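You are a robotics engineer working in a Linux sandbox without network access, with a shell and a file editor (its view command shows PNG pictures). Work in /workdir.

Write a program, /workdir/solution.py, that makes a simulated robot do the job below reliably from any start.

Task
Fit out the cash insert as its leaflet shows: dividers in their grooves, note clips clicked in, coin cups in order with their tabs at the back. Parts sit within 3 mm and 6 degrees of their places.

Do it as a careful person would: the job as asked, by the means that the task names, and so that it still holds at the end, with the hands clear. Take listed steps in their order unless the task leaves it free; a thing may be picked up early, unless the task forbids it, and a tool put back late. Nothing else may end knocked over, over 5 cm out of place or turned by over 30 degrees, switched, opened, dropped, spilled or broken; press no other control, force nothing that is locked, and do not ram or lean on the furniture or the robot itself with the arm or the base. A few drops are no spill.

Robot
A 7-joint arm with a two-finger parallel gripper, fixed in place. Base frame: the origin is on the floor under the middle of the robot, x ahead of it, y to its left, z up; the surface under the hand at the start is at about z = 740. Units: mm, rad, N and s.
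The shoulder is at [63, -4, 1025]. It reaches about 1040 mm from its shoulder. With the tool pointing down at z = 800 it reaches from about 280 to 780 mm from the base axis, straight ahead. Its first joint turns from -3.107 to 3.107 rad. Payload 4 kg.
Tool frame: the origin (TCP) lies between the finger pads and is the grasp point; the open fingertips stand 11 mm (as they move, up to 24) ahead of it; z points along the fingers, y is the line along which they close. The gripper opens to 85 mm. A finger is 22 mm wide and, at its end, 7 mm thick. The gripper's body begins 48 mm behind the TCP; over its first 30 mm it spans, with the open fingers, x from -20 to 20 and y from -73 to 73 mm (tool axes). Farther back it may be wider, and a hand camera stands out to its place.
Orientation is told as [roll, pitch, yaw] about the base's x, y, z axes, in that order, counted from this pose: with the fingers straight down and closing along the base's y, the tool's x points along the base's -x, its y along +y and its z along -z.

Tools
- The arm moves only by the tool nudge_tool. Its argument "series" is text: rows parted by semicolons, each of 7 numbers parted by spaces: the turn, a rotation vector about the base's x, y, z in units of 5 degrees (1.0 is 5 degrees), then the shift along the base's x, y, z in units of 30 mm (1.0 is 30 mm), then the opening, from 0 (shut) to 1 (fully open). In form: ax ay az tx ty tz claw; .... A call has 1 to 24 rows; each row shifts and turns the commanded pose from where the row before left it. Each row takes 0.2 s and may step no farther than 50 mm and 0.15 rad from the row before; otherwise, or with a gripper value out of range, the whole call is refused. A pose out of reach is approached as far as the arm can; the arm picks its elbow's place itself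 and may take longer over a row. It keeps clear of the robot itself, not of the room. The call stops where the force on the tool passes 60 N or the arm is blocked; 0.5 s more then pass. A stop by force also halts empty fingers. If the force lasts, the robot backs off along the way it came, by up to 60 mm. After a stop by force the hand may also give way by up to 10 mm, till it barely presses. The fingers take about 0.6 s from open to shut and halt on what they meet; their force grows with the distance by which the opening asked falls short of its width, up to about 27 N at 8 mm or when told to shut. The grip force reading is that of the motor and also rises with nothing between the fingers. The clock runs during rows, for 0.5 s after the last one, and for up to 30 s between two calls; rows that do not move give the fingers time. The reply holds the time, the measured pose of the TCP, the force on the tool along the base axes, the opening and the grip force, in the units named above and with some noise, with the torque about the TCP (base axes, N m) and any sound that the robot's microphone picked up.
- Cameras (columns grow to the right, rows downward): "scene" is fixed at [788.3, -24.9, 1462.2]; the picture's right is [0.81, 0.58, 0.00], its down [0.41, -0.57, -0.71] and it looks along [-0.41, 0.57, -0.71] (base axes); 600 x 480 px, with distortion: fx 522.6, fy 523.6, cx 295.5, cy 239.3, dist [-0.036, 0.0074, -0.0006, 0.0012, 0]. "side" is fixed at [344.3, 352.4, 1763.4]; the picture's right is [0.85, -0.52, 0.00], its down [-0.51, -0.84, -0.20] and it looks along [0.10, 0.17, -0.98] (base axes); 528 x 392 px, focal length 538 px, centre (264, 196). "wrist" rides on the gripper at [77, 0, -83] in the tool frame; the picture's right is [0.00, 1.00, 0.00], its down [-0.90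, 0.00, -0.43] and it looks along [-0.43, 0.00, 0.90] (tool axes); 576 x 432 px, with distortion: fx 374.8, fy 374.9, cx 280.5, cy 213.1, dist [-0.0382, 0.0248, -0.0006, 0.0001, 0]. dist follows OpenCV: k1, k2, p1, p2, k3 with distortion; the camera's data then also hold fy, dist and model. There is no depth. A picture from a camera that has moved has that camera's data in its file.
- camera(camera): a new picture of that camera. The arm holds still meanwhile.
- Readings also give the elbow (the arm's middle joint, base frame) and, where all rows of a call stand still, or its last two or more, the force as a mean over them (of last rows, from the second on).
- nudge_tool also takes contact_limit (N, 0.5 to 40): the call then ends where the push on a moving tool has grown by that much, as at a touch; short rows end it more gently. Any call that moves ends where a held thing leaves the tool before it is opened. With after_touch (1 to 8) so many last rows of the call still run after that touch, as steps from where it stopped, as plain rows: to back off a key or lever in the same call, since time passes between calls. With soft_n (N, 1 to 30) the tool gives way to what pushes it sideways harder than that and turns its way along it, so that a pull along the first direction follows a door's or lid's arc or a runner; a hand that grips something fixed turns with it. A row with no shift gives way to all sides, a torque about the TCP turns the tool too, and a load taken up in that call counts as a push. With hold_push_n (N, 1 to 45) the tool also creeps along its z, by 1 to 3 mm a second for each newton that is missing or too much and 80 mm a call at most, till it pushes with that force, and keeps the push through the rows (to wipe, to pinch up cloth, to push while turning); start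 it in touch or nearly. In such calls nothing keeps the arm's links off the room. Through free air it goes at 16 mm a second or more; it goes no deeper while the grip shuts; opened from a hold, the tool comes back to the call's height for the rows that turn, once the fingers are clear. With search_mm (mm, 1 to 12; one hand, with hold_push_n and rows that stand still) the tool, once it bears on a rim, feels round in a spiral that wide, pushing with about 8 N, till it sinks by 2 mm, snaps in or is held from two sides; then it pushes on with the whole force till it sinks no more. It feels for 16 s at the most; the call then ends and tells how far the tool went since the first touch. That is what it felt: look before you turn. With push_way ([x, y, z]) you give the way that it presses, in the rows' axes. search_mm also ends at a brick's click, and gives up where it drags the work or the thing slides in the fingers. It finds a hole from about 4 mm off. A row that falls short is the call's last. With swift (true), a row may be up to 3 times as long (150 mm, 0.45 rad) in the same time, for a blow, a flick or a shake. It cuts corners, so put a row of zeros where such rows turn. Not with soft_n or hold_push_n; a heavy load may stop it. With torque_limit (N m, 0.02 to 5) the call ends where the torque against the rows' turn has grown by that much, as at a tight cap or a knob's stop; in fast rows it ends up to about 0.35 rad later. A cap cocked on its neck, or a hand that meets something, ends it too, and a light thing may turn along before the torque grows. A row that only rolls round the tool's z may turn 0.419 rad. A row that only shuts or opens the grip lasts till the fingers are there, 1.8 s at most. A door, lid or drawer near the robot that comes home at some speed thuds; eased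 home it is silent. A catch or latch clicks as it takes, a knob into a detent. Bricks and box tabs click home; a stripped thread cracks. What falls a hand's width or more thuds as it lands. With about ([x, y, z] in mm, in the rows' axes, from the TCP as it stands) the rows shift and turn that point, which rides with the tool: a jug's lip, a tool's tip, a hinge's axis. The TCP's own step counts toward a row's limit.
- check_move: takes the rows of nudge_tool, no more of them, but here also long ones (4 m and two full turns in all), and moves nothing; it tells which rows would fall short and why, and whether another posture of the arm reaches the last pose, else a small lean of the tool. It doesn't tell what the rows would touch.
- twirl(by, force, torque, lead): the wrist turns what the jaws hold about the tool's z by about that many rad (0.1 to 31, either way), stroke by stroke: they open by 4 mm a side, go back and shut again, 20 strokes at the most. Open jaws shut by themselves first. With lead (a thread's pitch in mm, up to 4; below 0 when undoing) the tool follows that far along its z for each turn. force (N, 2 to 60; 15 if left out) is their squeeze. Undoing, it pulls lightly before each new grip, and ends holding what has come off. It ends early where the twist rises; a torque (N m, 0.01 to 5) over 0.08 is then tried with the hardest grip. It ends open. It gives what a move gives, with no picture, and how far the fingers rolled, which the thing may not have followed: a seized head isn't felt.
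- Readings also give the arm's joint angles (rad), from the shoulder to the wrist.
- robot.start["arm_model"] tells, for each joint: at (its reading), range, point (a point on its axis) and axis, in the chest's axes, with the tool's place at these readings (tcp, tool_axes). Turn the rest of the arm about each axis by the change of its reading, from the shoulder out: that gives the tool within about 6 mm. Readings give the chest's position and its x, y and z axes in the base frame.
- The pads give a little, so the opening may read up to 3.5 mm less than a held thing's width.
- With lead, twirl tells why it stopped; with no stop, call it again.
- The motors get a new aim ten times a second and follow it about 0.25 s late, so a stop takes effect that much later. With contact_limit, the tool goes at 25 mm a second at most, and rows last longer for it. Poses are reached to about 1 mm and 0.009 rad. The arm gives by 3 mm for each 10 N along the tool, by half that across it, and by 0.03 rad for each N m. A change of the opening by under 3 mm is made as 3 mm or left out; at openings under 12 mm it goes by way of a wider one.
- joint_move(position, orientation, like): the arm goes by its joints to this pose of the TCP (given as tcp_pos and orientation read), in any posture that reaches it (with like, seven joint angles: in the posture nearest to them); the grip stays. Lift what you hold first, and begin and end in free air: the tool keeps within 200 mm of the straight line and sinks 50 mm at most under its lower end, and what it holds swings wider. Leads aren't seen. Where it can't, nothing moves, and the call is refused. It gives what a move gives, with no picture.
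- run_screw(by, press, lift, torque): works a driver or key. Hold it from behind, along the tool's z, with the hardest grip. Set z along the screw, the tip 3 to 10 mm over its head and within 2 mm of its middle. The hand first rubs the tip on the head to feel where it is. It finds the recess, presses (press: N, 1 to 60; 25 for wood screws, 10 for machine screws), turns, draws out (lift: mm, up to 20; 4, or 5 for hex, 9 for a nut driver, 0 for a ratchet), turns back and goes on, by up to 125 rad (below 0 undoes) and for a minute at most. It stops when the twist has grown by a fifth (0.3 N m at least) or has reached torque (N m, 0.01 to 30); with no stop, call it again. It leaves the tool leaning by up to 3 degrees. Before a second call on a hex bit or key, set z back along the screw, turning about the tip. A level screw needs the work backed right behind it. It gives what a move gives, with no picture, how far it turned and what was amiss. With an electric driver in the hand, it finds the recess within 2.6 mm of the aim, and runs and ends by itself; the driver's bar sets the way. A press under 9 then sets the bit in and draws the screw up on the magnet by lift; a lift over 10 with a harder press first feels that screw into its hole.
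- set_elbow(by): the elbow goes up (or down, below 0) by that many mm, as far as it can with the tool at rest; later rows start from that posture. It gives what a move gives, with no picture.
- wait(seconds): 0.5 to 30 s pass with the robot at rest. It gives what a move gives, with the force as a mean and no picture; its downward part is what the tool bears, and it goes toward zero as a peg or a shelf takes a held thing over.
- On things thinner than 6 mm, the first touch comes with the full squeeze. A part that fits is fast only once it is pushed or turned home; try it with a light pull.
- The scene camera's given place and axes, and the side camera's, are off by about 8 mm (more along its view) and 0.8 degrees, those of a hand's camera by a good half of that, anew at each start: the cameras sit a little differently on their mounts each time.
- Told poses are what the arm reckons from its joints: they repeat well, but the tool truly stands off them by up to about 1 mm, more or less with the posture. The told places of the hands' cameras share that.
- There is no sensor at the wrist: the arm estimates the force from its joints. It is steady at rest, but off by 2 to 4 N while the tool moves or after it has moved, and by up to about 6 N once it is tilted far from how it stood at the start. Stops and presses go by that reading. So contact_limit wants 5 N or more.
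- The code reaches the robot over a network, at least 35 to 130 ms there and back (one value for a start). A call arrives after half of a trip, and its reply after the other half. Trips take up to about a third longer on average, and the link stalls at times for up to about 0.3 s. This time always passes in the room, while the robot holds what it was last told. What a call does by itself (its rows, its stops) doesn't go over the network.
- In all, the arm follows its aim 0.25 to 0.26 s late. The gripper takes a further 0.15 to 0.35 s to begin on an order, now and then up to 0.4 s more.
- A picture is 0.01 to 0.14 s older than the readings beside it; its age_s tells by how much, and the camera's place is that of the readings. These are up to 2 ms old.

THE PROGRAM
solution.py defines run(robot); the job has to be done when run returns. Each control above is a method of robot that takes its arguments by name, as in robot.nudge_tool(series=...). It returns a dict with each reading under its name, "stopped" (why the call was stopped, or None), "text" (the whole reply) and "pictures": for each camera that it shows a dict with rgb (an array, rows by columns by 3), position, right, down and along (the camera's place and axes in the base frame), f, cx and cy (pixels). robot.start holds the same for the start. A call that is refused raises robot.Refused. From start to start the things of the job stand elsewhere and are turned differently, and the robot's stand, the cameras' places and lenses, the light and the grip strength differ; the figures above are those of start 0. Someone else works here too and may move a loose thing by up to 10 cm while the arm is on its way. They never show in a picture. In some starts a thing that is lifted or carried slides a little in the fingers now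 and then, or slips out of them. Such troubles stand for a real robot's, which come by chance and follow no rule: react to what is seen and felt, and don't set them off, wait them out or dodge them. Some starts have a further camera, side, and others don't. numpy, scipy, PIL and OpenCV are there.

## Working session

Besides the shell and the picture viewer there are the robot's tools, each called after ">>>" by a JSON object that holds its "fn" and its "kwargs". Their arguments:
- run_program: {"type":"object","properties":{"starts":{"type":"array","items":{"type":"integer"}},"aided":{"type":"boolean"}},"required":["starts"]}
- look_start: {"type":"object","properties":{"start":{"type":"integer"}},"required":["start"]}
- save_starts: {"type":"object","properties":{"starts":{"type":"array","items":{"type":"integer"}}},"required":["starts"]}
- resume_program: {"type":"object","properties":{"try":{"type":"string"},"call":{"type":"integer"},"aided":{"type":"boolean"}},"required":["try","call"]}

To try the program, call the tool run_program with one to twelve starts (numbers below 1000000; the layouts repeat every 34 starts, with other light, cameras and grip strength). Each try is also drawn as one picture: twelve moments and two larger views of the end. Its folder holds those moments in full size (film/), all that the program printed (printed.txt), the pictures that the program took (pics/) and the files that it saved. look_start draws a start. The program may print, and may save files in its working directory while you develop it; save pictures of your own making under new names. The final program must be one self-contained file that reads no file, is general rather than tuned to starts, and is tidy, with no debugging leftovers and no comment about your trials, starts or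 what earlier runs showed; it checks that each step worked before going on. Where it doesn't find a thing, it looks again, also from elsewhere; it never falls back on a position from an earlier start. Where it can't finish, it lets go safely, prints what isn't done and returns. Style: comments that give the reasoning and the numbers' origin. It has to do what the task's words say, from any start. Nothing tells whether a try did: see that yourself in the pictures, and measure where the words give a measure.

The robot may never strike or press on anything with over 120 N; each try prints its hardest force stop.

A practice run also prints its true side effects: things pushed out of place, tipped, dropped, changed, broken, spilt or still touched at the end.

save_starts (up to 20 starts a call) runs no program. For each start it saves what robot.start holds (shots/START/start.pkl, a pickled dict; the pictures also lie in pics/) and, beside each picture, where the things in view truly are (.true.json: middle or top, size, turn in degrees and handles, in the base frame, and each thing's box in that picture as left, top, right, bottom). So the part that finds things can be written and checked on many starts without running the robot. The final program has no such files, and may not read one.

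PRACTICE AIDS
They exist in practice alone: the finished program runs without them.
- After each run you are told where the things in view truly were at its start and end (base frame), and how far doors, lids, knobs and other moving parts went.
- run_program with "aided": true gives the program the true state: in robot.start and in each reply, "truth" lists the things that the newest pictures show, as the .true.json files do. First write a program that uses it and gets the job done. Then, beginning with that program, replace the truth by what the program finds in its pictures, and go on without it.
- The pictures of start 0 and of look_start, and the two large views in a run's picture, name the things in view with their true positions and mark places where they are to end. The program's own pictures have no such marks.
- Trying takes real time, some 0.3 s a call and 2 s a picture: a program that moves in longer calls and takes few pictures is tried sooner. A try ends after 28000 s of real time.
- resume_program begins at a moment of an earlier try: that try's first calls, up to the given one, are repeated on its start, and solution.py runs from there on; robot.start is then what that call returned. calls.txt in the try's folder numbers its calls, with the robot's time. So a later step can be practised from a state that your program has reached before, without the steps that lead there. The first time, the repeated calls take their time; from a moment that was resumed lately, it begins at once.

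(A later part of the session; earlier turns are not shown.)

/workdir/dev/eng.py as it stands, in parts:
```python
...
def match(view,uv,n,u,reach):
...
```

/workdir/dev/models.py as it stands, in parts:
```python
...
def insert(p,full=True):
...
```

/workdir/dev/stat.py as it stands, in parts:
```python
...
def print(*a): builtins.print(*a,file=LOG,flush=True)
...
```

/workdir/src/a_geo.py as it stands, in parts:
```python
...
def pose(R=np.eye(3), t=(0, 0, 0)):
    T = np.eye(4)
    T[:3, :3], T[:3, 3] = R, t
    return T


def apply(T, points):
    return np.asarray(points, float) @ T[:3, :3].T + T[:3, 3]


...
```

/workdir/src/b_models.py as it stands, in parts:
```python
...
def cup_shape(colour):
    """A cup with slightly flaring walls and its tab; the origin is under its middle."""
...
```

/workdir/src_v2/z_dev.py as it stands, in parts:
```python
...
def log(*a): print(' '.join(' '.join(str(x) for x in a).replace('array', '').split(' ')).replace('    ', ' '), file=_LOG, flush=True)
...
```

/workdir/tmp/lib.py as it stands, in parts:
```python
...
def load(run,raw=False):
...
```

```bash
cd /workdir; cat src/f_world.py
```

```text
# ---------------------------------------------------------------- what is where

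class Unfinished(Exception):
    """The job can't go on."""


class World:
    """Finds the insert and the parts with the wrist camera, and keeps track of them."""

    def __init__(self, arm, parts):
        self.arm, self.parts = arm, parts
        self.bench = 740.0      # the stated height; the calibration makes it exact
        self.insert = None
        self.seated = []        # parts that are home
        self.waiting = []       # (part, pose) of parts that were seen in their trays

    def home(self, part):
        return self.insert @ part.slot

    def fixed(self, but=None):
        """The insert and what is already in it."""
        return [(INSERT, self.insert)] + [(part.shape, self.home(part))
                                          for part in self.seated if part is not but]

    def known(self):
        return self.fixed() + [(part.shape, T) for part, T in self.waiting]

    def look_from(self, goal):
        if self.arm.twisted:
            self.arm.unwind()
        self.arm.travel(goal, self.bench + 150)
        return self.arm.look()

    def look_round(self, point, distance):
        """Two pictures of a place, from its left and its right, for its depth.

        They look inward at a slant, so that a cup's tab stands out. Where that is out of reach
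        one of them looks outward: between two such, the wrist would turn over.
        """
        arm = self.arm
        arm.opening = 85
        first = arm.viewpoint(point, distance, 0, 0.1, 0.3)
        lean = 0.1 if first[2, 0] < 0.25 else 0.7
        return [self.look_from(T) for T in (first, arm.viewpoint(point, distance, 0, lean, -0.3))]

    def spot_insert(self, view, centre, radius, cell, count):
        """The likeliest poses of the insert in one picture, each with its share of edges."""
        found = search([view], [view.unexplained(darkness, [])[0]], INSERT_BODY, np.eye(4), [20],
                       np.r_[centre[:2], self.bench], radius, cell, count)
        # Its outline is nearly square: only its inner walls tell which side is the back.
        quarters = [pose(turn([0, 0, k * np.pi / 2])) for k in range(4)]
        return [best_fit([view], INSERT, T @ quarters, (30, 30, 10, 0.01, 0.01, 0.2),
                         ground=BENCH, reaches=(14, 8, 4, 2, 2)) for T, _ in found]

    def likely_places(self):
        """Where the fixed cameras see something like the insert; then all round the hand."""
        start = self.arm.robot.start
        hand_at = np.array(start['tcp_pos'])
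        guesses = [guess for name, picture in start['pictures'].items() if name != 'wrist'
                   for guess in self.spot_insert(View(picture), hand_at, 700, 8, 4)]
        places = [T[:2, 3] for T, _ in sorted(guesses, key=lambda guess: -guess[1])
                  if 350 < np.linalg.norm(T[:2, 3]) < 850][:3]
        places += [550 * unit((turn([0, 0, angle]) @ hand_at)[:2]) for angle in (0, 0.5, -0.5, 1, -1)]
        return [np.r_[place, self.bench] for place in places]

    def find_insert(self):
        """Finds the insert, and with it the wrist camera's mount and colour balance."""
        arm, places = self.arm, self.likely_places()
        for place in places:
            view = self.look_from(arm.viewpoint(place, 450))
            T, share = surest(self.spot_insert(view, place, 300, 5, 2))
            log('spot', place, round(share, 2))  #D
            if share < 0.5:
                continue
            T = level(T, self.bench)
            views = [view] + [self.look_from(arm.viewpoint(apply(T, INSERT.middle), 300, spin, 0.1))
                              for spin in (1.2, -1.2)]
            mount, T = calibrate(views, T)
            shares = [fit([view], INSERT, T, [1e-4] * 6, ground=BENCH, reaches=[2])[1]
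                      for view in views]
            log('calib', mount[:3, 3], np.degrees(turn_vector(mount[:3, :3])), show(T), np.array(shares))  #D
            if min(shares) > 0.6:
                rail = apply(T, [[(x, y, RAIL) for x in range(-130, 130, 3) for y in (104, 122)]])
                seen = [cv2.remap(view.image, np.float32(view.project(rail)), None, cv2.INTER_LINEAR,
                                  borderMode=cv2.BORDER_REPLICATE)[0] for view in views]
                arm.mount, arm.gain = mount, DARK / np.median(np.vstack(seen), axis=0)
                self.insert, self.bench = T, T[2, 3]
                save(mount=arm.mount, gain=arm.gain, insert=self.insert)  #D
                return
        raise Unfinished('the insert was not found')

    def follow_insert(self, views, others=()):
        """Keeps the insert's pose up to date; tells if it is still about where it was."""
        T, share = fit(views, INSERT, self.insert, (3, 3, 0.3, 1e-3, 1e-3, 0.015),
                       self.fixed()[1:] + list(others), BENCH, (10, 4, 2, 2))
        log('  insert', round(share, 2), (inv(self.insert) @ T)[:3, 3])  #D
        if share > 0.35:
            self.insert = T
        return share > 0.35

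    def refind_insert(self):
        """Looks at the whole insert again, which someone may have moved."""
        place = self.insert[:3, 3]
        for roll in (0, 0.2, -0.2):
            view = self.look_from(self.arm.viewpoint(place, 430, roll=roll))
            near = fit([view], INSERT, self.insert, (10, 10, 0.3, 1e-3, 1e-3, 0.05),
                       self.fixed()[1:], BENCH, (14, 8, 4, 2, 2))
            T, share = surest([near] + self.spot_insert(view, place, 250, 5, 2))
            log('  REFIND', round(near[1], 2), round(share, 2), show(inv(self.insert) @ T))  #D
            if share > 0.4:
                self.insert = level(T, self.bench)
                self.follow_insert([view])
                return
        raise Unfinished('the insert was lost from sight')

    def beside_insert(self, by, beyond=0):
        """A place on the bench, by to the right of the insert as the robot sees it."""
        place = self.insert[:3, 3]
        return place + turn([0, 0, self.arm.outward(place)]) @ (by, beyond, 0)

    def survey(self):
        """Looks for waiting parts on both sides of the insert, at each place in two pictures."""
        self.arm.opening = 85
        views = [self.look_from(self.arm.viewpoint(self.beside_insert(by), 430))
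                 for by in (-350, -170, 170, 350)]
        kinds = {part.kind: part for part in self.parts if part not in self.seated}
        self.waiting = [(part, T) for part in kinds.values()
                        for T in self.sight(part, views, self.insert[:3, 3], 560)]
        # The nearest go first, so that none is carried over the others.
        self.waiting.sort(key=lambda item: apart(item[1], self.insert)[0])
        log('SURVEY' if self.seated else 'survey', [part.kind[:3] for part, T in self.waiting])  #D

    def sight(self, part, views, centre, radius):
        """Poses of parts of this kind that stand as in their tray, the surest first."""
        found = []
        maps = [view.unexplained(part.paint, self.fixed())[0] for view in views]
        for T, score in search(views, maps, part.body, *part.standing, np.r_[centre[:2], self.bench],
                               radius, 2, 4 * part.alike + 1):
            T, share = best_fit(views, part.shape, T @ part.twins, (4, 6, 0.1, 1e-3, 1e-3, 0.06),
                                self.fixed())
            log('  sight', part.kind, show(T), round(score, 2), round(share, 2))  #D
            if share > part.sure:
                found.append((share + score, T))
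        poses = []
        for _, T in sorted(found, key=lambda item: -item[0]):
            if all(apart(T, other)[0] > 25 for other in poses):
                poses.append(T)
        return poses[:part.alike]

    def trace(self, part, place):
        """The pose of a part that lies near place in whatever way, or None."""
        place = np.r_[place[:2], self.bench]
        views = self.look_round(place + 20 * Z, 280)
        views.append(self.look_from(self.arm.viewpoint(place + 20 * Z, 280, 0.9, 0.2)))
        note('trace', part=part.name, place=place, fixed=[p.name for p in self.seated], insert=self.insert, waiting=[(p.name, T) for p, T in self.waiting])  #D
        return lying_pose(views, part, self.known(), place)

    def next_waiting(self, part):
        return next((item for item in self.waiting if item[0].kind == part.kind), None)

    def find(self, part):
        """The pose of a loose part of this kind, or None."""
        for again in (False, True):
            if again:
                self.survey()
            while item := self.next_waiting(part):
                self.waiting = [other for other in self.waiting if other is not item]
                place = part.middle(item[1])
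                found = self.sight(part, self.look_round(place, 260), place, 150)
                T = min(found, key=lambda F: apart(F, item[1])[0]) if found else self.trace(part, place)
                if T is not None:
                    self.waiting = [other for other in self.waiting if apart(other[1], T)[0] > 25]
                    return T
                log('NOT SEEN')  #D
        # None stands in its tray, so the bench is searched closely, piece by piece.
        log('SWEEP')  #D
        for by, beyond in ((by, beyond) for beyond in (60, -100) for by in (0, 200, -200, 380, -380)):
            T = self.trace(part, self.beside_insert(by, beyond))
            if T is not None:
                return T
        return None

    def is_home(self, part, T):
        """Within the 3 mm and 6 degrees allowed. Heights are seen less well, but a part that
        isn't down lies higher by 8 mm at least."""
        x, y, z = part.middle(T) - part.middle(self.home(part))
        angle = min(apart(self.home(part), F)[1] for F in T @ part.symmetries)
        return np.hypot(x, y) < 3 and abs(z) < 5 and angle < 0.1

    def seen_home(self, part, views):
        T, share = fit(views, part.shape, self.home(part), (2, 2, 3, 0.05, 0.03, 0.03),
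                       self.fixed(but=part), DARK)
        log('  home?', part.name, round(share, 2), show(inv(self.home(part)) @ T), true_part(self, part, T))  #D
        return share > 0.35 and self.is_home(part, T)

    def inspect(self, part):
        """Looks closely whether the part is in its slot."""
        views = self.look_round(part.middle(self.home(part)), 240)
        if not self.follow_insert(views, [(part.shape, self.home(part))]):
            self.refind_insert()
            views = self.look_round(part.middle(self.home(part)), 240)
        return self.seen_home(part, views)

    def inspect_all(self):
        """Looks whether the seated parts are all still home; a doubtful one gets a close look."""
        views = self.look_round(apply(self.insert, INSERT.middle), 360)
        self.follow_insert(views)
        for part in [part for part in self.seated if not self.seen_home(part, views)]:
            self.seated.remove(part)
            if self.inspect(part):
                self.seated.append(part)


def lying_pose(views, part, scene, place):
    """Fits the part's edges from each pose whose outline suits the views; the best one, or None."""
    middle, rng = pose(t=part.shape.middle), np.random.default_rng(0)

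    def attempt(T, score):
        T, share = fit(views, part.shape, T, (3, 3, 3, 0.1, 0.1, 0.1), scene, frame=T @ middle)
        # Nothing lies in the bench or hovers over it. A cup's outline is much the same upside
        # down; in doubt it is taken to be upright.
        lowest = apply(T, part.shape.corners)[:, 2].min() - place[2]
        amiss = 0.05 * max(0, -2 - lowest, lowest - 58)
        return share + score - amiss + 0.08 * T[2, 2] * isinstance(part, Cup), T, score

    tried = [attempt(*found) for found in Tumble(views, part.paint, part.outline, scene, place).poses(30)]
    for size in (2, 2, 1, 1):
        # A fit may stick at the wrong side of a thin wall, so the best are shaken and fitted anew.
        for _, T, score in sorted(tried, key=lambda item: -item[0])[:8]:
            shake = nudge(size * rng.normal(size=6) * (1.5, 1.5, 1.5, 0.06, 0.06, 0.06))
            tried.append(attempt(T @ middle @ shake @ inv(middle), score))
    merit, T, _ = max(tried, key=lambda item: item[0])
    log('TRACE', round(merit, 2), round(_, 2), show(T), true_part(None, part, T))  #D
    # Parts reach 0.9 to 1.4, other things of their colour about 0.7.
    return T if merit > 0.8 else None
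```

```bash
cd /workdir; cat src/g_job.py src/z_dev.py
```

```text
# ---------------------------------------------------------------- the job

class Planner:
    """Chooses how a part is taken, and where to."""

    LEANS = [sign * lean for lean in np.arange(0.1, 0.96, 0.05) for sign in (1, -1)]

    def __init__(self, world):
        self.world, self.arm = world, world.arm
        self.failed = []        # poses of the tool at which a grasp came to nothing

    def effort(self, tool):
        """How awkward a pose of the tool is: tilted, turned round, or one that failed before."""
        tilt = np.arccos(-tool[2, 2])
        if tilt > 1.05 or not (self.arm.reaches(tool) and self.arm.reaches(raised(tool, 80))):
            return np.inf
        failures = sum(apart(tool, F)[0] < 12 and abs(tool[:3, 1] @ F[:3, 1]) > 0.9
                       and tool[:3, 2] @ F[:3, 2] > 0.98 for F in self.failed)
        return tilt ** 2 + 0.1 * abs(self.arm.spin(tool)) + failures

    def room(self, points, scene):
        """How far each point stays from the bench and the things of the scene."""
        return np.min([points[:, 2] - self.world.bench]
                      + [shape.distance(apply(inv(T), points)) for shape, T in scene], axis=0)

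    def best_move(self, part, T, slots):
        """The least awkward move from T to one of the slots with room for the hand at both ends."""
        insert, scene, options = self.world.insert, self.world.known(), []
        for (rank, pinch), lean, side in product(enumerate(part.pinches), self.LEANS, (0, np.pi)):
            G = pinch.grasp(lean, side)
            for start in T @ part.symmetries:
                # The camera is best on the upper side of the hand, and behind the part.
                effort = 0.4 * rank ** 0.5 + 0.1 * (lean < 0) + 0.03 * side + self.effort(start @ G)
                options += [(effort + self.effort(insert @ slot @ G), Move(start, pinch, G, slot))
                            for slot in slots if effort < np.inf]
        for effort, move in sorted(options, key=lambda option: option[0]):
            points, ends = apply(move.grasp, move.pinch.hand), (move.start, insert @ move.slot)
            if effort < np.inf and part.shape.distance(points).min() > 0.5 and all(
                    self.room(apply(end, points), scene).min() > 0.5 for end in ends):
                return move
        return None

    def plan(self, part, T):
        """The first move of the way home with the fewest stops at stages, or None."""
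        slots, others = [part.slot], part.stages
        while slots:
            move = self.best_move(part, T, slots)
            if move is not None:
                return move
            onward = [self.best_move(part, self.world.insert @ stage, slots) for stage in others]
            slots = [stage for stage, move in zip(others, onward) if move]
            others = [stage for stage, move in zip(others, onward) if not move]
        return None

    def poke(self, point):
        """A pose of the shut hand with the lower edge of its leaning tips at point."""
        turns = [hand(self.arm.outward(point), lean) for lean in self.LEANS if lean > 0]
        return min((pose(R, point - R @ (-11, 0, fingertip(0))) for R in turns), key=self.effort)

    def way_out(self, part, T):
        """The level direction in which a part has most room."""
        points, scene = apply(T, part.shape.points), self.world.known()
        return max((turn([0, 0, k * np.pi / 6]) @ X for k in range(12)), key=lambda way: sum(
            np.minimum(self.room(points + by * way + 5 * Z, scene), 15).sum() for by in (10, 20, 30)))


class Job:
    def __init__(self, robot, parts):
        self.arm = Arm(robot)
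        self.world = World(self.arm, parts)
        self.planner = Planner(self.world)

    def holding(self, pinch):
        """The pads give, so the opening may read up to 3.5 mm under the part's width."""
        return max(1.2, pinch.width - 4) < self.arm.width < pinch.width + 3

    def approach(self, part, T):
        """Goes over the part with open fingers and looks again; gives the move, or None."""
        arm, world = self.arm, self.world
        for _ in range(3):
            move = self.planner.plan(part, T)
            if move is None:
                log('NO PLAN')  #D
                return None
            T, over = move.start, withdrawn(move.start @ move.grasp, 45)
            log('  plan', part.pinches.index(move.pinch), 'home' if move.slot is part.slot else show(move.slot), 'tilts', np.arccos(-np.array([over[2, 2], (world.insert @ move.slot @ move.grasp)[2, 2]])))  #D
            height = world.bench + 150 if apart(arm.tool, over)[0] > 70 else 0
            if not arm.travel(over, height, opening=move.pinch.opening):
                self.planner.failed.append(T @ move.grasp)
                return None
            seen, share = fit([arm.look()], part.shape, T, (4, 4, 0.1, 2e-3, 2e-3, 0.04), world.fixed(),
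                              reaches=(14, 6, 3, 2, 2), frame=pose(t=T[:3, 3]))
            log('  approach', show(seen), round(share, 2), (inv(T) @ seen)[:3, 3], true_part(None, part, seen))  #D
            if share < 0.35:
                self.planner.failed.append(T @ move.grasp)
                return None
            # Two looks have to agree, as someone may be moving the part.
            distance, angle = apart(T, seen)
            if distance < 2.5 and angle < 0.08:
                return move._replace(start=seen)
            T = seen
        return None

    def pick(self, part, T):
        """Takes the part seen at T; gives the grip, or None."""
        arm, move = self.arm, self.approach(part, T)
        if move is None:
            return None
        goal = move.start @ move.grasp
        arm.move(withdrawn(goal, 35), rest=0)
        arm.move(goal, step=8, contact_limit=10, rest=0)
        if apart(arm.tool, goal)[0] < 3:
            arm.move(opening=0)
            if self.holding(move.pinch):
                # The jaws draw the part to their middle and line it up with their faces;
                # the rest of the arm's miss remains.
                miss = inv(goal) @ arm.tool
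                miss = nudge(np.r_[miss[:3, 3], turn_vector(miss[:3, :3])] * (1, 0, 1, 0, 1, 0))
                return Grip(part, move, inv(move.grasp @ miss), arm.tool, arm.look())
        self.planner.failed.append(goal)
        self.let_go(move.pinch.opening)
        return None

    def let_go(self, opening):
        self.arm.move(opening=opening)
        self.arm.move(withdrawn(self.arm.tool, 30), step=10, rest=0)
        self.arm.rise(50, rest=0)

    def aim(self, grip, x=0, y=0, z=0):
        """The tool's pose that holds the part this far off its slot."""
        return self.world.insert @ shifted(grip.slot, (x, y, z)) @ inv(grip.held)

    def carry(self, grip):
        """Lifts the part and takes it over its slot; tells if it is still held."""
        arm, goal = self.arm, self.aim(grip)
        corners = apply(grip.held, grip.part.shape.corners)
        # A part that has to be turned upright may swing down by its whole length.
        hang = (np.linalg.norm(corners, axis=1).max() if arm.tool[2, :3] @ goal[2, :3] < 0.98
                else -(corners @ goal[2, :3]).min())
        # Nothing on the way stands higher than 58 mm; the rest is room for a slide.
        height = self.world.bench + 58 + hang + 2 * grip.pinch.depth
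        arm.move(withdrawn(arm.tool, 25), step=8, rest=0)
        if self.holding(grip.pinch):
            arm.rise(max(0, height - arm.tool[2, 3]), step=20, rest=0)
        if self.holding(grip.pinch):
            arm.travel(raised(goal, height - goal[2, 3]), height, step=35)
        return self.holding(grip.pinch)

    def lower(self, goal, step=4, limit=10):
        """Goes toward goal until something is touched; gives how far above goal that is."""
        self.arm.move(goal, step=step, contact_limit=limit, rest=0)
        return self.arm.tool[2, 3] - goal[2, 3]

    def hover(self, grip):
        """Holds the part just over its slot, with a last look at both."""
        arm, world, part = self.arm, self.world, grip.part
        for look in range(4):
            view = arm.look()
            grip.update(arm.tool, view)
            # Over the rail few of the insert's edges show; in doubt the whole is looked at.
            if not world.follow_insert([view], [(part.shape, arm.tool @ grip.held)]) and look == 0:
                arm.rise(50)
                world.refind_insert()
                arm.travel(self.aim(grip, z=part.hover + 25), world.bench + 150)
            elif apart(arm.tool, self.aim(grip, z=part.hover))[0] > 12:
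                self.lower(self.aim(grip, z=part.hover), step=8)
                arm.move()
            else:
                break

    def seat_divider(self, grip):
        # The grooves leave only 0.65 mm at each end, so the ends go in one by one, each with
        # the room of both. First, 2 mm clear of the rail, it is set on the ribs beside the
        # grooves, 26.3 mm over the floor: that levels it and tells how far it has slid.
        self.arm.move(self.aim(grip, 4.5, -2, grip.part.hover - 8), rest=0)
        slide = self.lower(self.aim(grip, 4.5, -2, 26.3 - 8)) - 8
        grip.held = grip.held @ pose(t=(0, 0, -slide))
        log('  slide', round(slide, 1), true_part(None, grip.part, self.arm.tool @ grip.held))  #D
        self.arm.move(self.aim(grip, 4.5, -2, 29.5), self.aim(grip, 0, -2, 29.5), step=3, rest=0)
        for y, z in ((0.6, 29.5), (0.6, 21), (0, 19)):
            if self.lower(self.aim(grip, 0, y, z)) > 3:
                return False
        return self.lower(self.aim(grip, z=-10)) < 13.5

    def seat_clip(self, grip):
        arm = self.arm
        arm.move(self.aim(grip, z=15), rest=0)
        # The peg slides in freely but for its last 2 mm.
        if self.lower(self.aim(grip), step=2, limit=7) > 4.5:
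            arm.move(rest=3, hold_push_n=18, search_mm=4, push_way=[0, 0, -1])
            log('  search', arm.now.get('the tool went since the first touch'))  #D
        if 'snap' not in arm.heard:
            # The click takes about 14 N, for which the arm and the pads give by 12 mm.
            self.lower(raised(arm.tool, -30), step=2, limit=20)
        if arm.now['wrist_force'][2] > 8:
            arm.rise(0.5 * arm.now['wrist_force'][2], step=4)
        return 'snap' in arm.heard or self.held_home(grip)

    def seat_cup(self, grip):
        self.arm.move(self.aim(grip, z=38), rest=0)
        self.lower(self.aim(grip, z=-4))
        return self.held_home(grip)

    def held_home(self, grip):
        """A part that meets a wall tips in the fingers with hardly any force, so it is looked at."""
        grip.update(self.arm.tool, self.arm.look())
        return self.world.is_home(grip.part, self.arm.tool @ grip.held)

    def set_down(self, grip):
        """Sets the part on a stage. A divider comes down clear of its wall, then goes up to it."""
        clear = -8 * unit(grip.slot[:2, 1]) if isinstance(grip.part, Divider) else (0, 0)
        self.arm.move(self.aim(grip, *clear, grip.part.hover - 4), rest=0)
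        self.lower(self.aim(grip, *clear, 4), step=6)
        self.lower(self.aim(grip, z=4))
        self.lower(self.aim(grip, z=-4), step=2, limit=7)
        return True

    def place(self, grip):
        """Puts the held part into its slot, or as far in as it goes."""
        arm, part = self.arm, grip.part
        seats = {Divider: self.seat_divider, Clip: self.seat_clip, Cup: self.seat_cup}
        seat = seats[type(part)] if grip.slot is part.slot else self.set_down
        for attempt in range(5):
            if attempt:
                log('  BLOCKED', show(inv(self.world.home(part)) @ arm.tool @ grip.held))  #D
                arm.rise(self.aim(grip, z=part.hover + 8)[2, 3] - arm.tool[2, 3], step=8)
            self.hover(grip)
            if not self.holding(grip.pinch) or seat(grip):
                break

    def poke(self, point, force):
        """Presses on a point with the shut fingertips, as a thumb would."""
        touch = self.planner.poke(point)
        if self.arm.travel(raised(touch, 45), self.world.bench + 140, opening=0):
            if self.lower(raised(touch, 15), step=8) < 3:
                self.lower(raised(touch, -30), step=2, limit=force)

    def drag(self, part, T):
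        """Draws a part that the fingers can't get round toward open space."""
        log('DRAG')  #D
        self.poke(apply(T, part.pinches[0].frame[:3, 3]), 6)
        self.lower(shifted(self.arm.tool, 30 * self.planner.way_out(part, T)))
        self.arm.rise(60, step=20)

    def secure(self, part):
        """A clip in its socket that hasn't clicked is pressed; tells if the part is still home."""
        for force in (24, 30, 36):
            if isinstance(part, Clip) and 'snap' not in self.arm.heard:
                log('  PRESS')  #D
                self.poke(apply(self.world.home(part), (0, 1, part.shape.high[2])), force)
                self.arm.rise(60, step=20)
                if not self.world.inspect(part):
                    return False
        return True

    def transfer(self, part, T):
        """One try with the part at T; gives where it is afterwards, and if that is its slot."""
        if self.planner.plan(part, T) is None:
            self.drag(part, T)
            return part.middle(T), False
        grip = self.pick(part, T)
        if grip is None:
            log('MISSED')  #D
            return part.middle(T), False
        dev_drop(self, grip)  #D
        carried = self.carry(grip)
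        if carried:
            self.place(grip)
        else:  #D
            log('DROPPED')  #D
        place = part.middle(self.arm.tool @ grip.held)
        self.let_go(grip.pinch.opening)
        return place, carried and grip.slot is part.slot and self.world.inspect(part)

    def install(self, part):
        """Brings a part home, taking it up again from wherever a try leaves it."""
        world, place = self.world, None
        self.arm.heard = ''
        for attempt in range(10):
            log('==' if not attempt else 'AGAIN', part.name)  #D
            # Now and then it starts afresh, lest it keep going after the wrong thing.
            T = world.trace(part, place) if attempt % 5 else None
            if T is not None and world.next_waiting(part) and self.planner.plan(part, T) is None:
                # Its like may be what is in the way, so they are taken first.
                log('LATER')  #D
                world.waiting.append((part, T))
                T = None
            if T is None:
                T = world.find(part)
            if T is None:
                return
            place, home = (part.middle(T), True) if world.is_home(part, T) else self.transfer(part, T)
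            if home and self.secure(part):
                world.seated.append(part)
                return

    def work(self):
        world = self.world
        world.find_insert()
        world.survey()
        for _ in range(2):
            for part in world.parts:
                if part not in world.seated:
                    self.install(part)
            world.inspect_all()
            if len(world.seated) == len(world.parts):
                break

    def stand_down(self):
        """Sets down whatever the fingers hold, and takes the hand clear."""
        arm = self.arm
        if arm.opening == 0 and arm.width > 1.2:
            self.lower(raised(arm.tool, self.world.bench - arm.tool[2, 3]), step=8, limit=7)
            self.let_go(min(85, arm.width + 12))
        arm.rise(max(0, self.world.bench + 200 - arm.tool[2, 3]))


def run(robot):
    parts = [kind(number) for kind, count in ((Divider, 3), (Clip, 4), (Cup, 5))
             for number in range(count)]
    job = Job(robot, parts)
    try:
        job.work()
    except (Unfinished, robot.Refused) as reason:
        print('Stopped:', reason)
        job.stand_down()
    missing = [part.name for part in parts if part not in job.world.seated]
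    print('Not in place: ' + ', '.join(missing) if missing else 'The insert is fitted out.')


# ---- development wrapper
import pickle, time, traceback
np.set_printoptions(suppress=True, linewidth=220, precision=2, legacy='1.25')
_LOG = None; _REC = []; _SAVED = {}
_NAMES = ('spare cash insert', 'note divider', 'note clip', 'coin cup')
def log(*a): print(' '.join(' '.join(str(x) for x in a).replace('array', '').split(' ')).replace('    ', ' '), file=_LOG, flush=True)
def note(tag, **k): _SAVED.setdefault(tag, []).append(dict(k, n=len(_REC) - 1))
def save(**k): _SAVED.update(k)
def show(T): return '%s %s' % (T[:3, 3].round(1), Rotation.from_matrix(T[:3, :3]).as_euler('xyz', degrees=True).round(1))
def true_part(job, part, T):
    tr = [t for t in _REC[-1][2].get('truth', []) if t['name'] in _NAMES and t['name'].split()[-1] in part.name]
    if not tr: return ''
    m = apply(T, part.shape.middle); t = min(tr, key=lambda t: np.linalg.norm(m - t['centre']))
    return 'TRUE %s tilt %s z %s' % (((t['centre'] - m) @ T[:3, :3]).round(1), t['tilt'], t['centre'][2])
true_in_hand = true_part
DROP = 0.0
_rng = None
DROPS = 1; KINDS = 'divider clip cup'
_dropped = {}
def dev_drop(job, grip):
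    global _rng
    world = job.world
    if _rng is None: _rng = np.random.default_rng(int(abs(world.insert[0, 3] * 1000)))
    part, arm = grip.part, job.arm
    if _dropped.get(part.name, 0) >= DROPS or not any(k in part.name for k in KINDS.split()): return
    _dropped[part.name] = _dropped.get(part.name, 0) + 1
    if _rng.random() >= DROP: return
    w = grip.pinch.width
    if _rng.random() < 0.25:
        h = _rng.uniform(15, 45); arm.rise(h, step=8, rest=0); arm.rise(15, step=8, opening=w + 5); what = 'early %.0f' % h
    else:
        f = _rng.uniform(0.05, 1); T = world.home(part)
        over = raised(T, world.bench + 58 + 2 * grip.pinch.depth - part.shape.low[2] - T[2, 3]) @ inv(grip.held)
        arm.rise(over[2, 3] - arm.tool[2, 3], step=20); A = arm.tool.copy()
        n = int(max(apart(A, over)[0] / 35, apart(A, over)[1] / 0.14)) + 1; k = int(f * n)
        d = np.r_[turn_vector(over[:3, :3] @ A[:3, :3].T) / np.radians(5), (over - A)[:3, 3] / 30] / n
        rows = [np.r_[d, 0 if i < k - 1 else (w + 6) / 85] for i in range(min(n, k + 3, 22))] + [np.r_[np.zeros(6), (w + 6) / 85]] * 2
        arm.now = job.arm.robot.nudge_tool(series='; '.join(' '.join('%.4f' % v for v in r) for r in rows)); what = 'carry %.2f' % f
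    arm.move(opening=w + 6, rest=2)
    log('LETFALL', what)
class _Proxy:
    def __init__(s, r): s.r = r; s.start = r.start; s.Refused = r.Refused; s.n = 0; _REC.append(('start', {}, r.start))
    def __getattr__(s, name):
        def call(**k):
            s.n += 1
            try: out = getattr(s.r, name)(**k)
            except s.Refused as e:
                log('   REFUSED', name, e); _REC.append((name, k, None)); raise
            keep = dict(out)
            if name != 'camera': keep.pop('pictures', None)
            _REC.append((name, k, keep))
            if name != 'camera':
                o = {a: b for a, b in k.items() if a != 'series'}
                log('   #%d t%.0f' % (s.n, out['clock']), out['tcp_pos'], 'F', out['wrist_force'], 'w', out['grip_width'], out['grip_force'], o or '', (out['stopped'] or '')[:230], out.get('heard', ''))
            else: log('   #%d pic' % s.n)
            return out
        return call
_run = run
def run(robot):
    global _LOG
    _LOG = open('log.txt', 'w'); t0 = time.process_time()
    try: _run(_Proxy(robot))
    except Exception:
        log(traceback.format_exc()); print(traceback.format_exc()[-600:])
    finally:
        log('cpu', time.process_time() - t0)
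        if type(robot).__name__ != 'Replay': pickle.dump((_REC, _SAVED), open('log.pkl', 'wb'))
```

```bash
cd /workdir; cat tmp/r18.py; python3 tmp/r18.py 019; cat tmp/sum.py; ls runs | tail -30
```

```text
import re,glob,numpy as np,sys
np.set_printoptions(precision=2,suppress=True)
num=lambda s:np.array(s.split(),float)
for kind in ('divider','clip','cup'):
    H=[];I=[];Ap=[]
    for d in glob.glob('runs/%s_*'%sys.argv[1]):
        cur=''
        for l in open(d+'/log.txt'):
            if l.startswith('=='): cur=l
            m=re.match(r' *home\? (.*?) (0\.\d+) \[(.*?)\] \[(.*?)\] TRUE \[(.*?)\]',l)
            if m and kind in m[1]: H.append(np.r_[float(m[2]),num(m[3]),num(m[4]),num(m[5])])
            m=re.match(r' *in hand (\S+) (\S+) .* TRUE \[(.*?)\]',l)
            if m and kind in cur: I.append(num(m[3]))
            m=re.match(r' *approach \[.*?\] \[.*?\] (\S+) \[(.*?)\] TRUE \[(.*?)\]',l)
            if m and kind in cur and abs(num(m[3])).max()<5: Ap.append(np.r_[float(m[1]),num(m[2]),num(m[3])])
    H=np.array(H); print(kind,'home mean',H.mean(0),'\n std',H.std(0),'\n min',H.min(0),'\n max',H.max(0))
    if I: print(' in hand',np.mean(I,0),np.std(I,0))
    print(' approach',np.mean(Ap,0),np.std(Ap,0),np.min(Ap,0)[0])
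divider home mean [ 0.91 -0.2   0.13  0.28  0.21  0.17  0.01  0.06  0.23  0.13] 
 std [0.03 0.47 0.52 0.38 0.12 0.4  0.13 0.47 0.64 0.49] 
 min [ 0.81 -1.1  -0.8  -0.5   0.   -0.8  -0.3  -0.9  -1.   -1.4 ] 
 max [0.95 1.2  1.1  1.2  0.5  0.9  0.3  1.1  1.6  1.1 ]
 approach [ 0.68  0.18 -0.12 -0.01 -0.22  0.35  0.17] [0.06 0.17 0.43 0.02 0.54 0.53 0.21] 0.51
clip home mean [ 0.66 -0.07 -0.15  0.89  0.47 -0.18 -0.12 -0.08  0.12 -0.41] 
 std [0.05 0.28 0.65 0.54 0.52 0.6  0.48 0.51 0.62 0.48] 
 min [ 0.55 -1.7  -3.5  -0.2  -0.1  -1.7  -1.3  -1.3  -1.3  -1.6 ] 
 max [0.78 0.5  0.6  2.1  3.1  1.6  1.2  1.8  1.4  1.1 ]
 in hand [ 0.01  0.1  -0.59] [0.63 0.57 0.51]
 approach [ 0.51  0.11 -0.01  0.01  0.    0.16 -0.85] [0.03 0.26 0.23 0.02 0.57 0.51 0.16] 0.47
cup home mean [ 0.75  0.    0.45 -0.21  0.23  0.13 -0.16  0.01  0.38  0.35] 
 std [0.08 0.64 0.44 0.44 0.19 0.38 0.49 0.57 0.62 0.5 ] 
 min [ 0.58 -1.4  -0.7  -1.4  -0.3  -0.8  -1.2  -1.   -1.7  -0.9 ] 
 max [0.89 1.8  1.6  0.9  0.8  0.8  1.1  1.6  1.7  1.4 ]
 in hand [-0.11  0.58  0.04] [0.53 0.64 0.76]
 approach [ 0.56  0.07 -0.1   0.01 -0.24  0.43  0.11] [0.08 0.37 0.29 0.05 0.6  0.68 0.21] 0.4
import sys,re,glob,pickle,numpy as np
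for d in sorted(glob.glob(f'runs/{sys.argv[1]}_start*'),key=lambda d:int(d.split('start')[1])):
    L=open(d+'/log.txt').read().splitlines(); cur=''; ev=[]
    for l in L:
        m=re.match(r' *(in hand|slide) (\S+) (\S+)',l)
        if m and (abs(float(m[2]))>1.6 or m[1]!='slide' and abs(float(m[3]))>1.6): ev.append(f'{cur}: {m[1]} {m[2]} {m[3]} '+l[l.find('TRUE')+5:].split(' z ')[0])
        if l.startswith('=='): cur=l[3:].split(' [')[0].replace('coin ','').replace('note ','')
        m=re.match(r' *([A-Z]{4,}.*|fell short|joint_move ref|Traceback)',l)
        if m: ev.append(f'{cur}: {m.group(1)[:50]}')
    rec,sv=pickle.load(open(d+'/log.pkl','rb'))
    tr=[r[2]['truth'] for r in rec if r[2] and 'truth' in r[2]]
    end=[t for t in tr[-1] if t['name'] in ('note divider','note clip','coin cup')] if tr else []
    bad=[(t['name'],t['centre'],t['tilt']) for t in end if t['centre'][2]!=(774 if 'clip' in t['name'] else 771) or t['tilt']>1]
    print(d.split('_')[1],len(end),'BAD' if bad else 'ok',bad or '',open(d+'/printed.txt').read().strip()[-60:],'|','; '.join(ev))
014_start6
014_start7
014_start9
015_start1
015_start16
015_start22
015_start3
015_start4
015_start8
016_start0
017_start1
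017_start16
017_start22
017_start7
018_start1
018_start16
018_start3
018_start8
019_start101
019_start102
019_start103
019_start104
019_start105
019_start106
019_start107
019_start108
019_start109
019_start110
019_start111
019_start112
```

```bash
cd /workdir; . tmp/show.sh; cat tmp/show.sh; show 019_start101 "note clip 2" | cut -c1-220; show 019_start101 "green coin cup" | cut -c1-220
```

```text
show () 
{ 
    awk "/== $2/{c++; p=(c==1); print; next} /^== /{p=0} p" runs/$1/log.txt | grep -v "sight\| pic\|  insert" | sed 's/stopped in row \([0-9]*\): the force on the tool changed.*as the tool got/STOP\1/; s/contact_limit/cl/' | cut -c1-150
}
== note clip 2
   #135 t204 [449.6, 241.0, 919.2] F [0.2, 1.3, -0.5] w 85.2 0.0   
   #137 t206 [393.2, 313.9, 919.1] F [-0.3, 1.1, 0.8] w 85.2 0.0   
  plan 0 home tilts [0.16 0.1 ]
   #139 t209 [432.4, 284.9, 850.9] F [0.3, 0.2, -0.8] w 28.0 0.1   
  approach [434.2 287.3 778.8] [  3.4   0.  -50.7] 0.57 [-0.1  -0.61  0.04] TRUE [ 0.9 -0.3 -0.9] tilt 3 z 770.0
   #141 t210 [431.4, 285.7, 841.0] F [-0.7, 1.8, 0.5] w 28.0 0.2   
   #142 t212 [431.1, 285.0, 806.0] F [0.4, 0.5, -0.7] w 28.0 0.1 {'cl': 10}  
   #143 t213 [431.2, 285.0, 806.2] F [-0.8, 1.7, 0.3] w 24.0 37.5   
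   #145 t215 [431.6, 285.0, 830.6] F [-0.3, 0.7, -1.8] w 24.0 38.2   
   #146 t216 [431.2, 284.7, 866.8] F [-1.0, 2.1, -0.2] w 24.0 37.8   
   #147 t219 [352.3, 594.4, 866.7] F [-1.0, 1.5, -2.5] w 24.0 37.3   
  in hand 0.0 0.0 0.86 0.86 TRUE [ 0.8 -0.1 -0.2] tilt 1 z 833.0
   #149 t222 [351.9, 593.8, 825.3] F [-0.6, 1.2, -1.1] w 24.0 37.4 {'cl': 10}  
   #150 t223 [352.0, 594.0, 825.8] F [-0.6, 1.1, -1.1] w 24.0 38.0   
  in hand -0.5 0.0 0.87 0.84 TRUE [ 0.1 -0.3 -0.9] tilt 0 z 792.0
   #152 t224 [351.2, 594.2, 821.4] F [-0.9, 2.0, -0.2] w 24.0 38.1   
   #153 t226 [351.2, 594.6, 809.0] F [-0.4, -0.7, 4.1] w 24.0 37.7 {'cl': 7}  
   #154 t228 [351.4, 594.7, 807.7] F [-1.2, 1.1, 1.8] w 24.0 37.7 {'cl': 20} STOP9 snap
   #155 t230 [350.8, 594.1, 807.9] F [-1.1, 0.5, 0.0] w 27.6 0.1   
   #156 t232 [350.7, 593.7, 837.4] F [-1.2, 0.5, -1.7] w 27.6 0.0   
   #157 t233 [350.2, 594.2, 887.7] F [-1.2, 1.3, -1.2] w 27.6 0.0   
   #158 t234 [366.7, 566.6, 903.5] F [-1.3, 1.3, -2.0] w 85.2 0.0   
   #160 t236 [293.2, 600.7, 902.8] F [0.2, 1.7, -0.5] w 85.2 0.0   
  home? note clip 2 0.69 [-0.   0.1  1. ] [ 0.6 -1.3 -0.5] TRUE [ 0.5 -0.5 -0.9] tilt 0 z 774.0
== green coin cup
   #279 t402 [194.6, 669.9, 915.8] F [-1.6, 0.5, -2.6] w 85.2 0.1   
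   #281 t403 [101.7, 681.6, 916.7] F [0.0, 2.0, 0.3] w 85.2 0.1   
  plan 0 home tilts [0.1 0.1]
   #283 t407 [167.2, 678.6, 845.7] F [-1.1, 2.0, -0.6] w 43.2 0.0   
  approach [145.  656.5 744.2] [ -0. 0.  -42.8] 0.53 [ 0.11 -0.26  0.08] TRUE [ 0.4  1.  -0.2] tilt 0 z 769.0
   #285 t408 [165.3, 679.7, 834.7] F [-1.2, 2.3, -0.5] w 43.2 0.1   
   #286 t410 [166.0, 678.5, 799.6] F [-0.7, 0.3, -1.0] w 43.2 0.2 {'cl': 10}  
   #287 t412 [166.0, 679.3, 799.2] F [-2.1, 0.8, -0.1] w 34.0 37.9   
   #289 t413 [165.7, 679.3, 824.7] F [-0.3, 1.2, -1.7] w 34.0 37.6   
   #290 t414 [166.0, 679.2, 864.2] F [-0.7, 1.5, -1.2] w 34.0 37.9   
   #291 t416 [250.3, 464.0, 865.6] F [-0.8, 1.1, -0.8] w 34.0 37.2   
  in hand 0.5 0.0 0.96 0.91 TRUE [ 0.3  0.4 -0.3] tilt 0 z 835.0
   #293 t418 [251.1, 464.4, 843.0] F [-1.0, 1.5, -1.1] w 34.0 37.8 {'cl': 10}  
   #294 t419 [251.1, 464.5, 843.4] F [-1.0, 1.1, -1.4] w 34.0 37.7   
  in hand 0.5 0.0 0.97 0.97 TRUE [0.3 0.8 0. ] tilt 0 z 813.0
   #296 t420 [250.9, 464.6, 839.1] F [-1.3, 2.0, -0.1] w 34.0 37.9   
   #297 t423 [250.5, 464.4, 801.1] F [-2.0, -1.1, 7.8] w 34.0 37.6 {'cl': 10}  
  in hand 0.0 -0.5 0.94 0.92 TRUE [ 1.2  0.6 -0.2] tilt 0 z 771.0
   #299 t425 [250.5, 464.2, 801.2] F [-1.7, 0.7, -0.3] w 42.8 0.0   
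   #300 t426 [250.9, 463.7, 827.2] F [-1.5, 1.6, -0.4] w 42.8 0.0   
   #301 t427 [250.3, 463.9, 877.0] F [-1.4, 0.3, -1.9] w 42.8 0.1   
   #302 t429 [269.3, 443.0, 900.3] F [-0.8, 1.2, -1.7] w 85.2 0.0   
   #304 t431 [193.9, 470.2, 900.0] F [-0.4, 2.2, 1.1] w 85.2 0.2   
  home? green coin cup 0.63 [0.3 0.5 0.2] [-0.2  0.2 -0.3] TRUE [ 0.7  0.1 -0. ] tilt 0 z 771.0
```

```bash
cd /workdir; python3 tmp/sum.py 019 | cut -c1-700; python3 tmp/sum.py 017 | cut -c1-500; grep -h "sight" runs/019_*/log.txt | awk '{k=$2; if ($2=="white"||$2=="yellow"||$2=="green"||$2=="blue"||$2=="red") k=$2; print k, $(NF-1), $NF}' > tmp/sights.txt; python3 - <<'E'
import numpy as np, collections
d=collections.defaultdict(list)
for l in open('/workdir/tmp/sights.txt'):
    k,a,b=l.split(); d[k].append((float(a),float(b)))
for k,v in d.items():
    v=np.array(v); thr=0.6 if k=='divider' else 0.35
    ok=v[v[:,1]>thr]
    print(k,len(v),len(ok)); print('  score hist of accepted',np.histogram(ok[:,0],np.arange(0,1.05,.1))[0]); print('  share hist of accepted',np.histogram(ok[:,1],np.arange(0,1.05,.1))[0])
    hi=v[(v[:,1]<=thr)]; print('  score hist of rejected',np.histogram(hi[:,0],np.arange(0,1.05,.1))[0])
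E
```

```text
start101 12 ok  The insert is fitted out. | clip 1: PRESS; clip 3: MISSED; clip 3: AGAIN note clip 3; clip 3: TRACE 1.25 0.52 [485.4 225.4 779. ] [  3.8   0.3 -
start102 12 ok  The insert is fitted out. | 
start103 12 ok  The insert is fitted out. | clip 3: in hand 1.5 3.5 [-0.1 -0.5  0.5] tilt 4; clip 3: in hand 2.0 3.0 [-0.1  0.4 -0.2] tilt 0; yellow cup: in hand -1.5 2.0 [-0.5  1.4 -2.1] tilt 4; yellow cup: BLOCKED [ 0.4  2.1 26.6] [2.6 0.1 0.1]; yellow cup: in hand 0.0 3.0 [-0.9  1.  -0.1] tilt 2; yellow cup: BLOCKED [-0.6  0.9 25.5] [1.4 0.2 0. ]; yellow cup: in hand -1.5 3.0 [-0.6  0.5 -1.5] tilt 2; yellow cup: in hand -2.5 4.0 [-0.8  0.4 -1.9] tilt 0; yellow cup: BLOCKED [-0.7  1.1 24.2] [0.9 0.2 0.2]; yellow cup: in hand -1.0 2.5 [-1.1  1.3 -1.3] tilt 0; yellow cup: in hand 0.0 2.5 [-0.5  0.4  0.4] tilt 1; yellow cup: BLOCKED [-0.   0.1 24.9] [ 0.3 -0.1  0.1]; yellow cup: in hand -0.5 
start104 12 ok  The insert is fitted out. | green cup: BLOCKED [-0.8  1.  21.3] [ 0.2  0.  -0.1]
start105 12 ok  The insert is fitted out. | divider 3: slide 25.5 TRUE [-0.3 -2.2  0.2] tilt 0
start106 12 ok  The insert is fitted out. | 
start107 12 ok  The insert is fitted out. | 
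start108 12 ok  The insert is fitted out. | 
start109 12 ok  The insert is fitted out. | divider 3: slide 5.4 TRUE [-0.3  0.7  0.2] tilt 0; clip 2: in hand 1.5 3.0 [ 0.   1.3 -0.7] tilt 3; clip 2: in hand 2.0 3.0 [0.2 0.7 0.1] tilt 0; white cup: in hand 0.0 2.0 [-0.4  1.1  0.3] tilt 2; white cup: in hand -0.5 2.0 [ 0.3  0.9 -0.3] tilt 0; white cup: in hand 0.0 2.0 [-0.   0.4 -0. ] tilt 0; yellow cup: MISSED; yellow cup: AGAIN yellow coin cup; yellow cup: TRACE 1.13 0.47 [173.4 739.6 743.5] [  0.1  -1.5 -; red cup: in hand 0.0 3.0 [-0.3  1.4 -1.2] tilt 4; red cup: in hand 0.0 3.5 [-0.5  0.7 -1.1] tilt 1; red cup: in hand -0.5 3.5 [-0.6  1.2 -1.2] tilt 1; red cup: BLOCKED [ 0.2  1.1 26.2] [ 0.1 -0.1  0. ]; red cup: in hand 0.0 4.0 [-0.3 
start110 12 ok  The insert is fitted out. | 
start111 12 BAD [('note clip', [506.0, 446.0, 774.0], 3)] The insert is fitted out. | clip 4: AGAIN note clip 4; clip 4: TRACE 1.14 0.5 [529.5 475.2 780.5] [  0.4   0.2 -3; clip 4: AGAIN note clip 4; clip 4: TRACE 1.15 0.5 [529.1 473.6 782.2] [  2.9   0.4 -3; clip 4: AGAIN note clip 4; clip 4: TRACE 1.21 0.53 [529.3 473.9 782.7] [  3.1   0.7 -; yellow cup: in hand 0.5 3.0 [-0.   0.1  0. ] tilt 3; yellow cup: in hand -0.5 2.5 [-0.4 -0.  -0.8] tilt 1; blue cup: in hand 0.0 4.0 [0.2 0.3 0.1] tilt 4; blue cup: in hand -0.5 4.0 [-0.2  0.2 -0.7] tilt 0
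start112 12 ok  The insert is fitted out. | divider 1: slide 2.5 TRUE [0.2 0.5 0.2] tilt 0; clip 2: in hand 1.5 3.5 [-0.6  0.7 -0.2] tilt 4; clip 2: in hand 0.5 3.5 [ 0.6  0.3 -1.5] tilt 0; white cup: MISSED; white cup: AGAIN white coin cup; white cup: TRACE 1.14 0.4 [123.6 614.3 743.8] [  0.2   0.4 -4; yellow cup: in hand -1.5 2.5 [-0.5  1.2 -2.5] tilt 4; yellow cup: in hand -0.5 3.5 [-0.5  1.  -0.9] tilt 2; yellow cup: in hand 0.0 3.0 [-0.2  0.9 -0.6] tilt 0
start1 12 ok  The insert is fitted out. | green cup: BLOCKED [-0.1  0.9 20.9] [0.1 0.2 0.1]; green cup: BLOCKED [ 0.3  1.  22. ] [ 0.4 -0.1  0. ]
start7 12 ok  The insert is fitted out. | divider 2: slide 15.7 TRUE [ 0.5  0.8 -0.1] tilt 0; divider 3: slide 16.0 TRUE [ 0.6  1.6 -0.4] tilt 0; clip 3: in hand 1.0 3.5 [ 0.6  0.1 -0.9] tilt 3; clip 3: in hand 1.5 3.5 [ 0.2  1.2 -0.3] tilt 0; green cup: DROPPED; green cup: AGAIN green coin cup; green cup: TRACE 0.92 0.41 [115.2 641.4 743.9] [  0.6  -0.9 -; red cup: in hand 0.5 2.0 [-0.6  1.5  0.1] tilt 2; red cup: in hand 0.5 2.0 [0.3 1.4 0. ] tilt 1; red cup: in hand 1.0 2.0 [0.5 1.5 0.6] tilt
start16 12 ok  The insert is fitted out. | clip 2: fell short; clip 2: REFUSED joint_move it found no way there; nothing ; clip 2: joint_move ref
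start22 12 ok  The insert is fitted out. | 
divider 622 112
  score hist of accepted [ 0  0  4  8 29 60 11  0  0  0]
  share hist of accepted [ 0  0  0  0  0  0  4  2 58 48]
  score hist of rejected [ 73 141 140  70  62  13   7   3   1   0]
clip 1020 202
  score hist of accepted [  0   0  34   2   0   0   0   7  54 105]
  share hist of accepted [  0   0   0   8  36 130  28   0   0   0]
  score hist of rejected [  0 249 521  44   3   0   0   0   0   1]
white 120 31
  score hist of accepted [ 0  2  7  1  8 13  0  0  0  0]
  share hist of accepted [ 0  0  0  5  2  0 14  9  1  0]
  score hist of rejected [ 0 26 61  2  0  0  0  0  0  0]
yellow 120 39
  score hist of accepted [ 0  0  0  0  0 12  8 10  9  0]
  share hist of accepted [ 0  0  0 10  7  4 17  1  0  0]
  score hist of rejected [ 0  0  1 45 23  8  4  0  0  0]
green 120 25
  score hist of accepted [ 0  0  0  0  1  0  5 10  9  0]
  share hist of accepted [ 0  0  0  2  9 14  0  0  0  0]
  score hist of rejected [ 0  0 30 29 20 16  0  0  0  0]
blue 120 30
  score hist of accepted [ 0  0  0  0  6  0  0  6 18  0]
  share hist of accepted [ 0  0  0  1  9 19  1  0  0  0]
  score hist of rejected [ 0  0 28 20 37  5  0  0  0  0]
red 120 25
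  score hist of accepted [ 0  0  0  0  1  0  3  7 14  0]
  share hist of accepted [ 0  0  0  1  3 14  7  0  0  0]
  score hist of rejected [ 0  0 35 23 17 20  0  0  0  0]
```

```bash
cd /workdir; cat > tmp/r19.py <<'E'
import re,glob,pickle,sys,numpy as np,collections
sys.path.insert(0,'.'); import solution as S
from scipy.spatial.transform import Rotation
num=lambda s:np.array(s.split(),float)
out=collections.defaultdict(list)
for d in glob.glob('runs/019_*')+glob.glob('runs/017_*'):
    rec,sv=pickle.load(open(d+'/log.pkl','rb')); n=0
    for l in open(d+'/log.txt'):
        m=re.match(r' *#(\d+)',l)
        if m: n=int(m[1])
        m=re.match(r' *sight (.*?) \[(.*?)\] \[(.*?)\] (\S+) (\S+)',l)
        if not m: continue
        kind=m[1]; T=S.pose(Rotation.from_euler('xyz',num(m[3]),degrees=True).as_matrix(),num(m[2]))
        shape=S.DIVIDER if kind=='divider' else S.CLIP if kind=='clip' else S.cup_shape((1,1,1))if 0 else None
        mid=S.apply(T,shape.middle if shape else (0,0,25))
        tr=[t for r in rec[max(0,n-8):n+1] if r[2] for t in r[2].get('truth',[]) if t['name'].split()[-1] in kind and t['name']!='spare cash insert']
        dist=min([np.linalg.norm(mid-t['centre']) for t in tr]+[99])
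        out[kind.split()[0]].append((dist,float(m[4]),float(m[5])))
    del rec
for k,v in out.items():
    v=np.array(v); thr=0.6 if k=='divider' else 0.35
    t=v[:,0]<4; s=v[:,1]+v[:,2]; ok=v[:,2]>thr
    print(k,'true',t.sum(),'lowest sums',np.sort(s[t])[:8],'lowest shares',np.sort(v[t,2])[:5],'\n    false accepted, highest sums',np.sort(s[~t&ok])[::-1][:10])
E
python3 tmp/r19.py
```

```text
divider true 144 lowest sums [0.97 1.09 1.1  1.14 1.15 1.19 1.21 1.21] lowest shares [0.61 0.69 0.71 0.74 0.77] 
    false accepted, highest sums [1.04 0.93 0.92 0.91]
clip true 224 lowest sums [0.3  0.33 1.31 1.32 1.33 1.33 1.34 1.34] lowest shares [0.06 0.08 0.46 0.47 0.47] 
    false accepted, highest sums [0.89 0.87 0.87 0.86 0.84 0.82 0.82 0.81 0.8  0.78]
white true 32 lowest sums [0.88 0.91 0.91 1.03 1.09 1.09 1.1  1.11] lowest shares [0.56 0.58 0.61 0.62 0.63] 
    false accepted, highest sums [0.68 0.66 0.63 0.62 0.6  0.59 0.58 0.57 0.54]
yellow true 31 lowest sums [1.25 1.25 1.26 1.27 1.3  1.31 1.31 1.31] lowest shares [0.49 0.49 0.49 0.56 0.58] 
    false accepted, highest sums [1.13 1.08 1.05 1.04 1.02 1.   0.96 0.95 0.94 0.94]
green true 32 lowest sums [1.14 1.16 1.16 1.17 1.18 1.19 1.19 1.21] lowest shares [0.38 0.42 0.43 0.43 0.43] 
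    false accepted, highest sums [0.87]
blue true 32 lowest sums [1.2  1.24 1.25 1.25 1.27 1.27 1.27 1.27] lowest shares [0.36 0.42 0.42 0.45 0.46] 
    false accepted, highest sums [0.93 0.92 0.91 0.89 0.88 0.87 0.86]
red true 32 lowest sums [1.25 1.28 1.29 1.3  1.3  1.31 1.31 1.32] lowest shares [0.43 0.43 0.43 0.45 0.48] 
    false accepted, highest sums [0.85]
```

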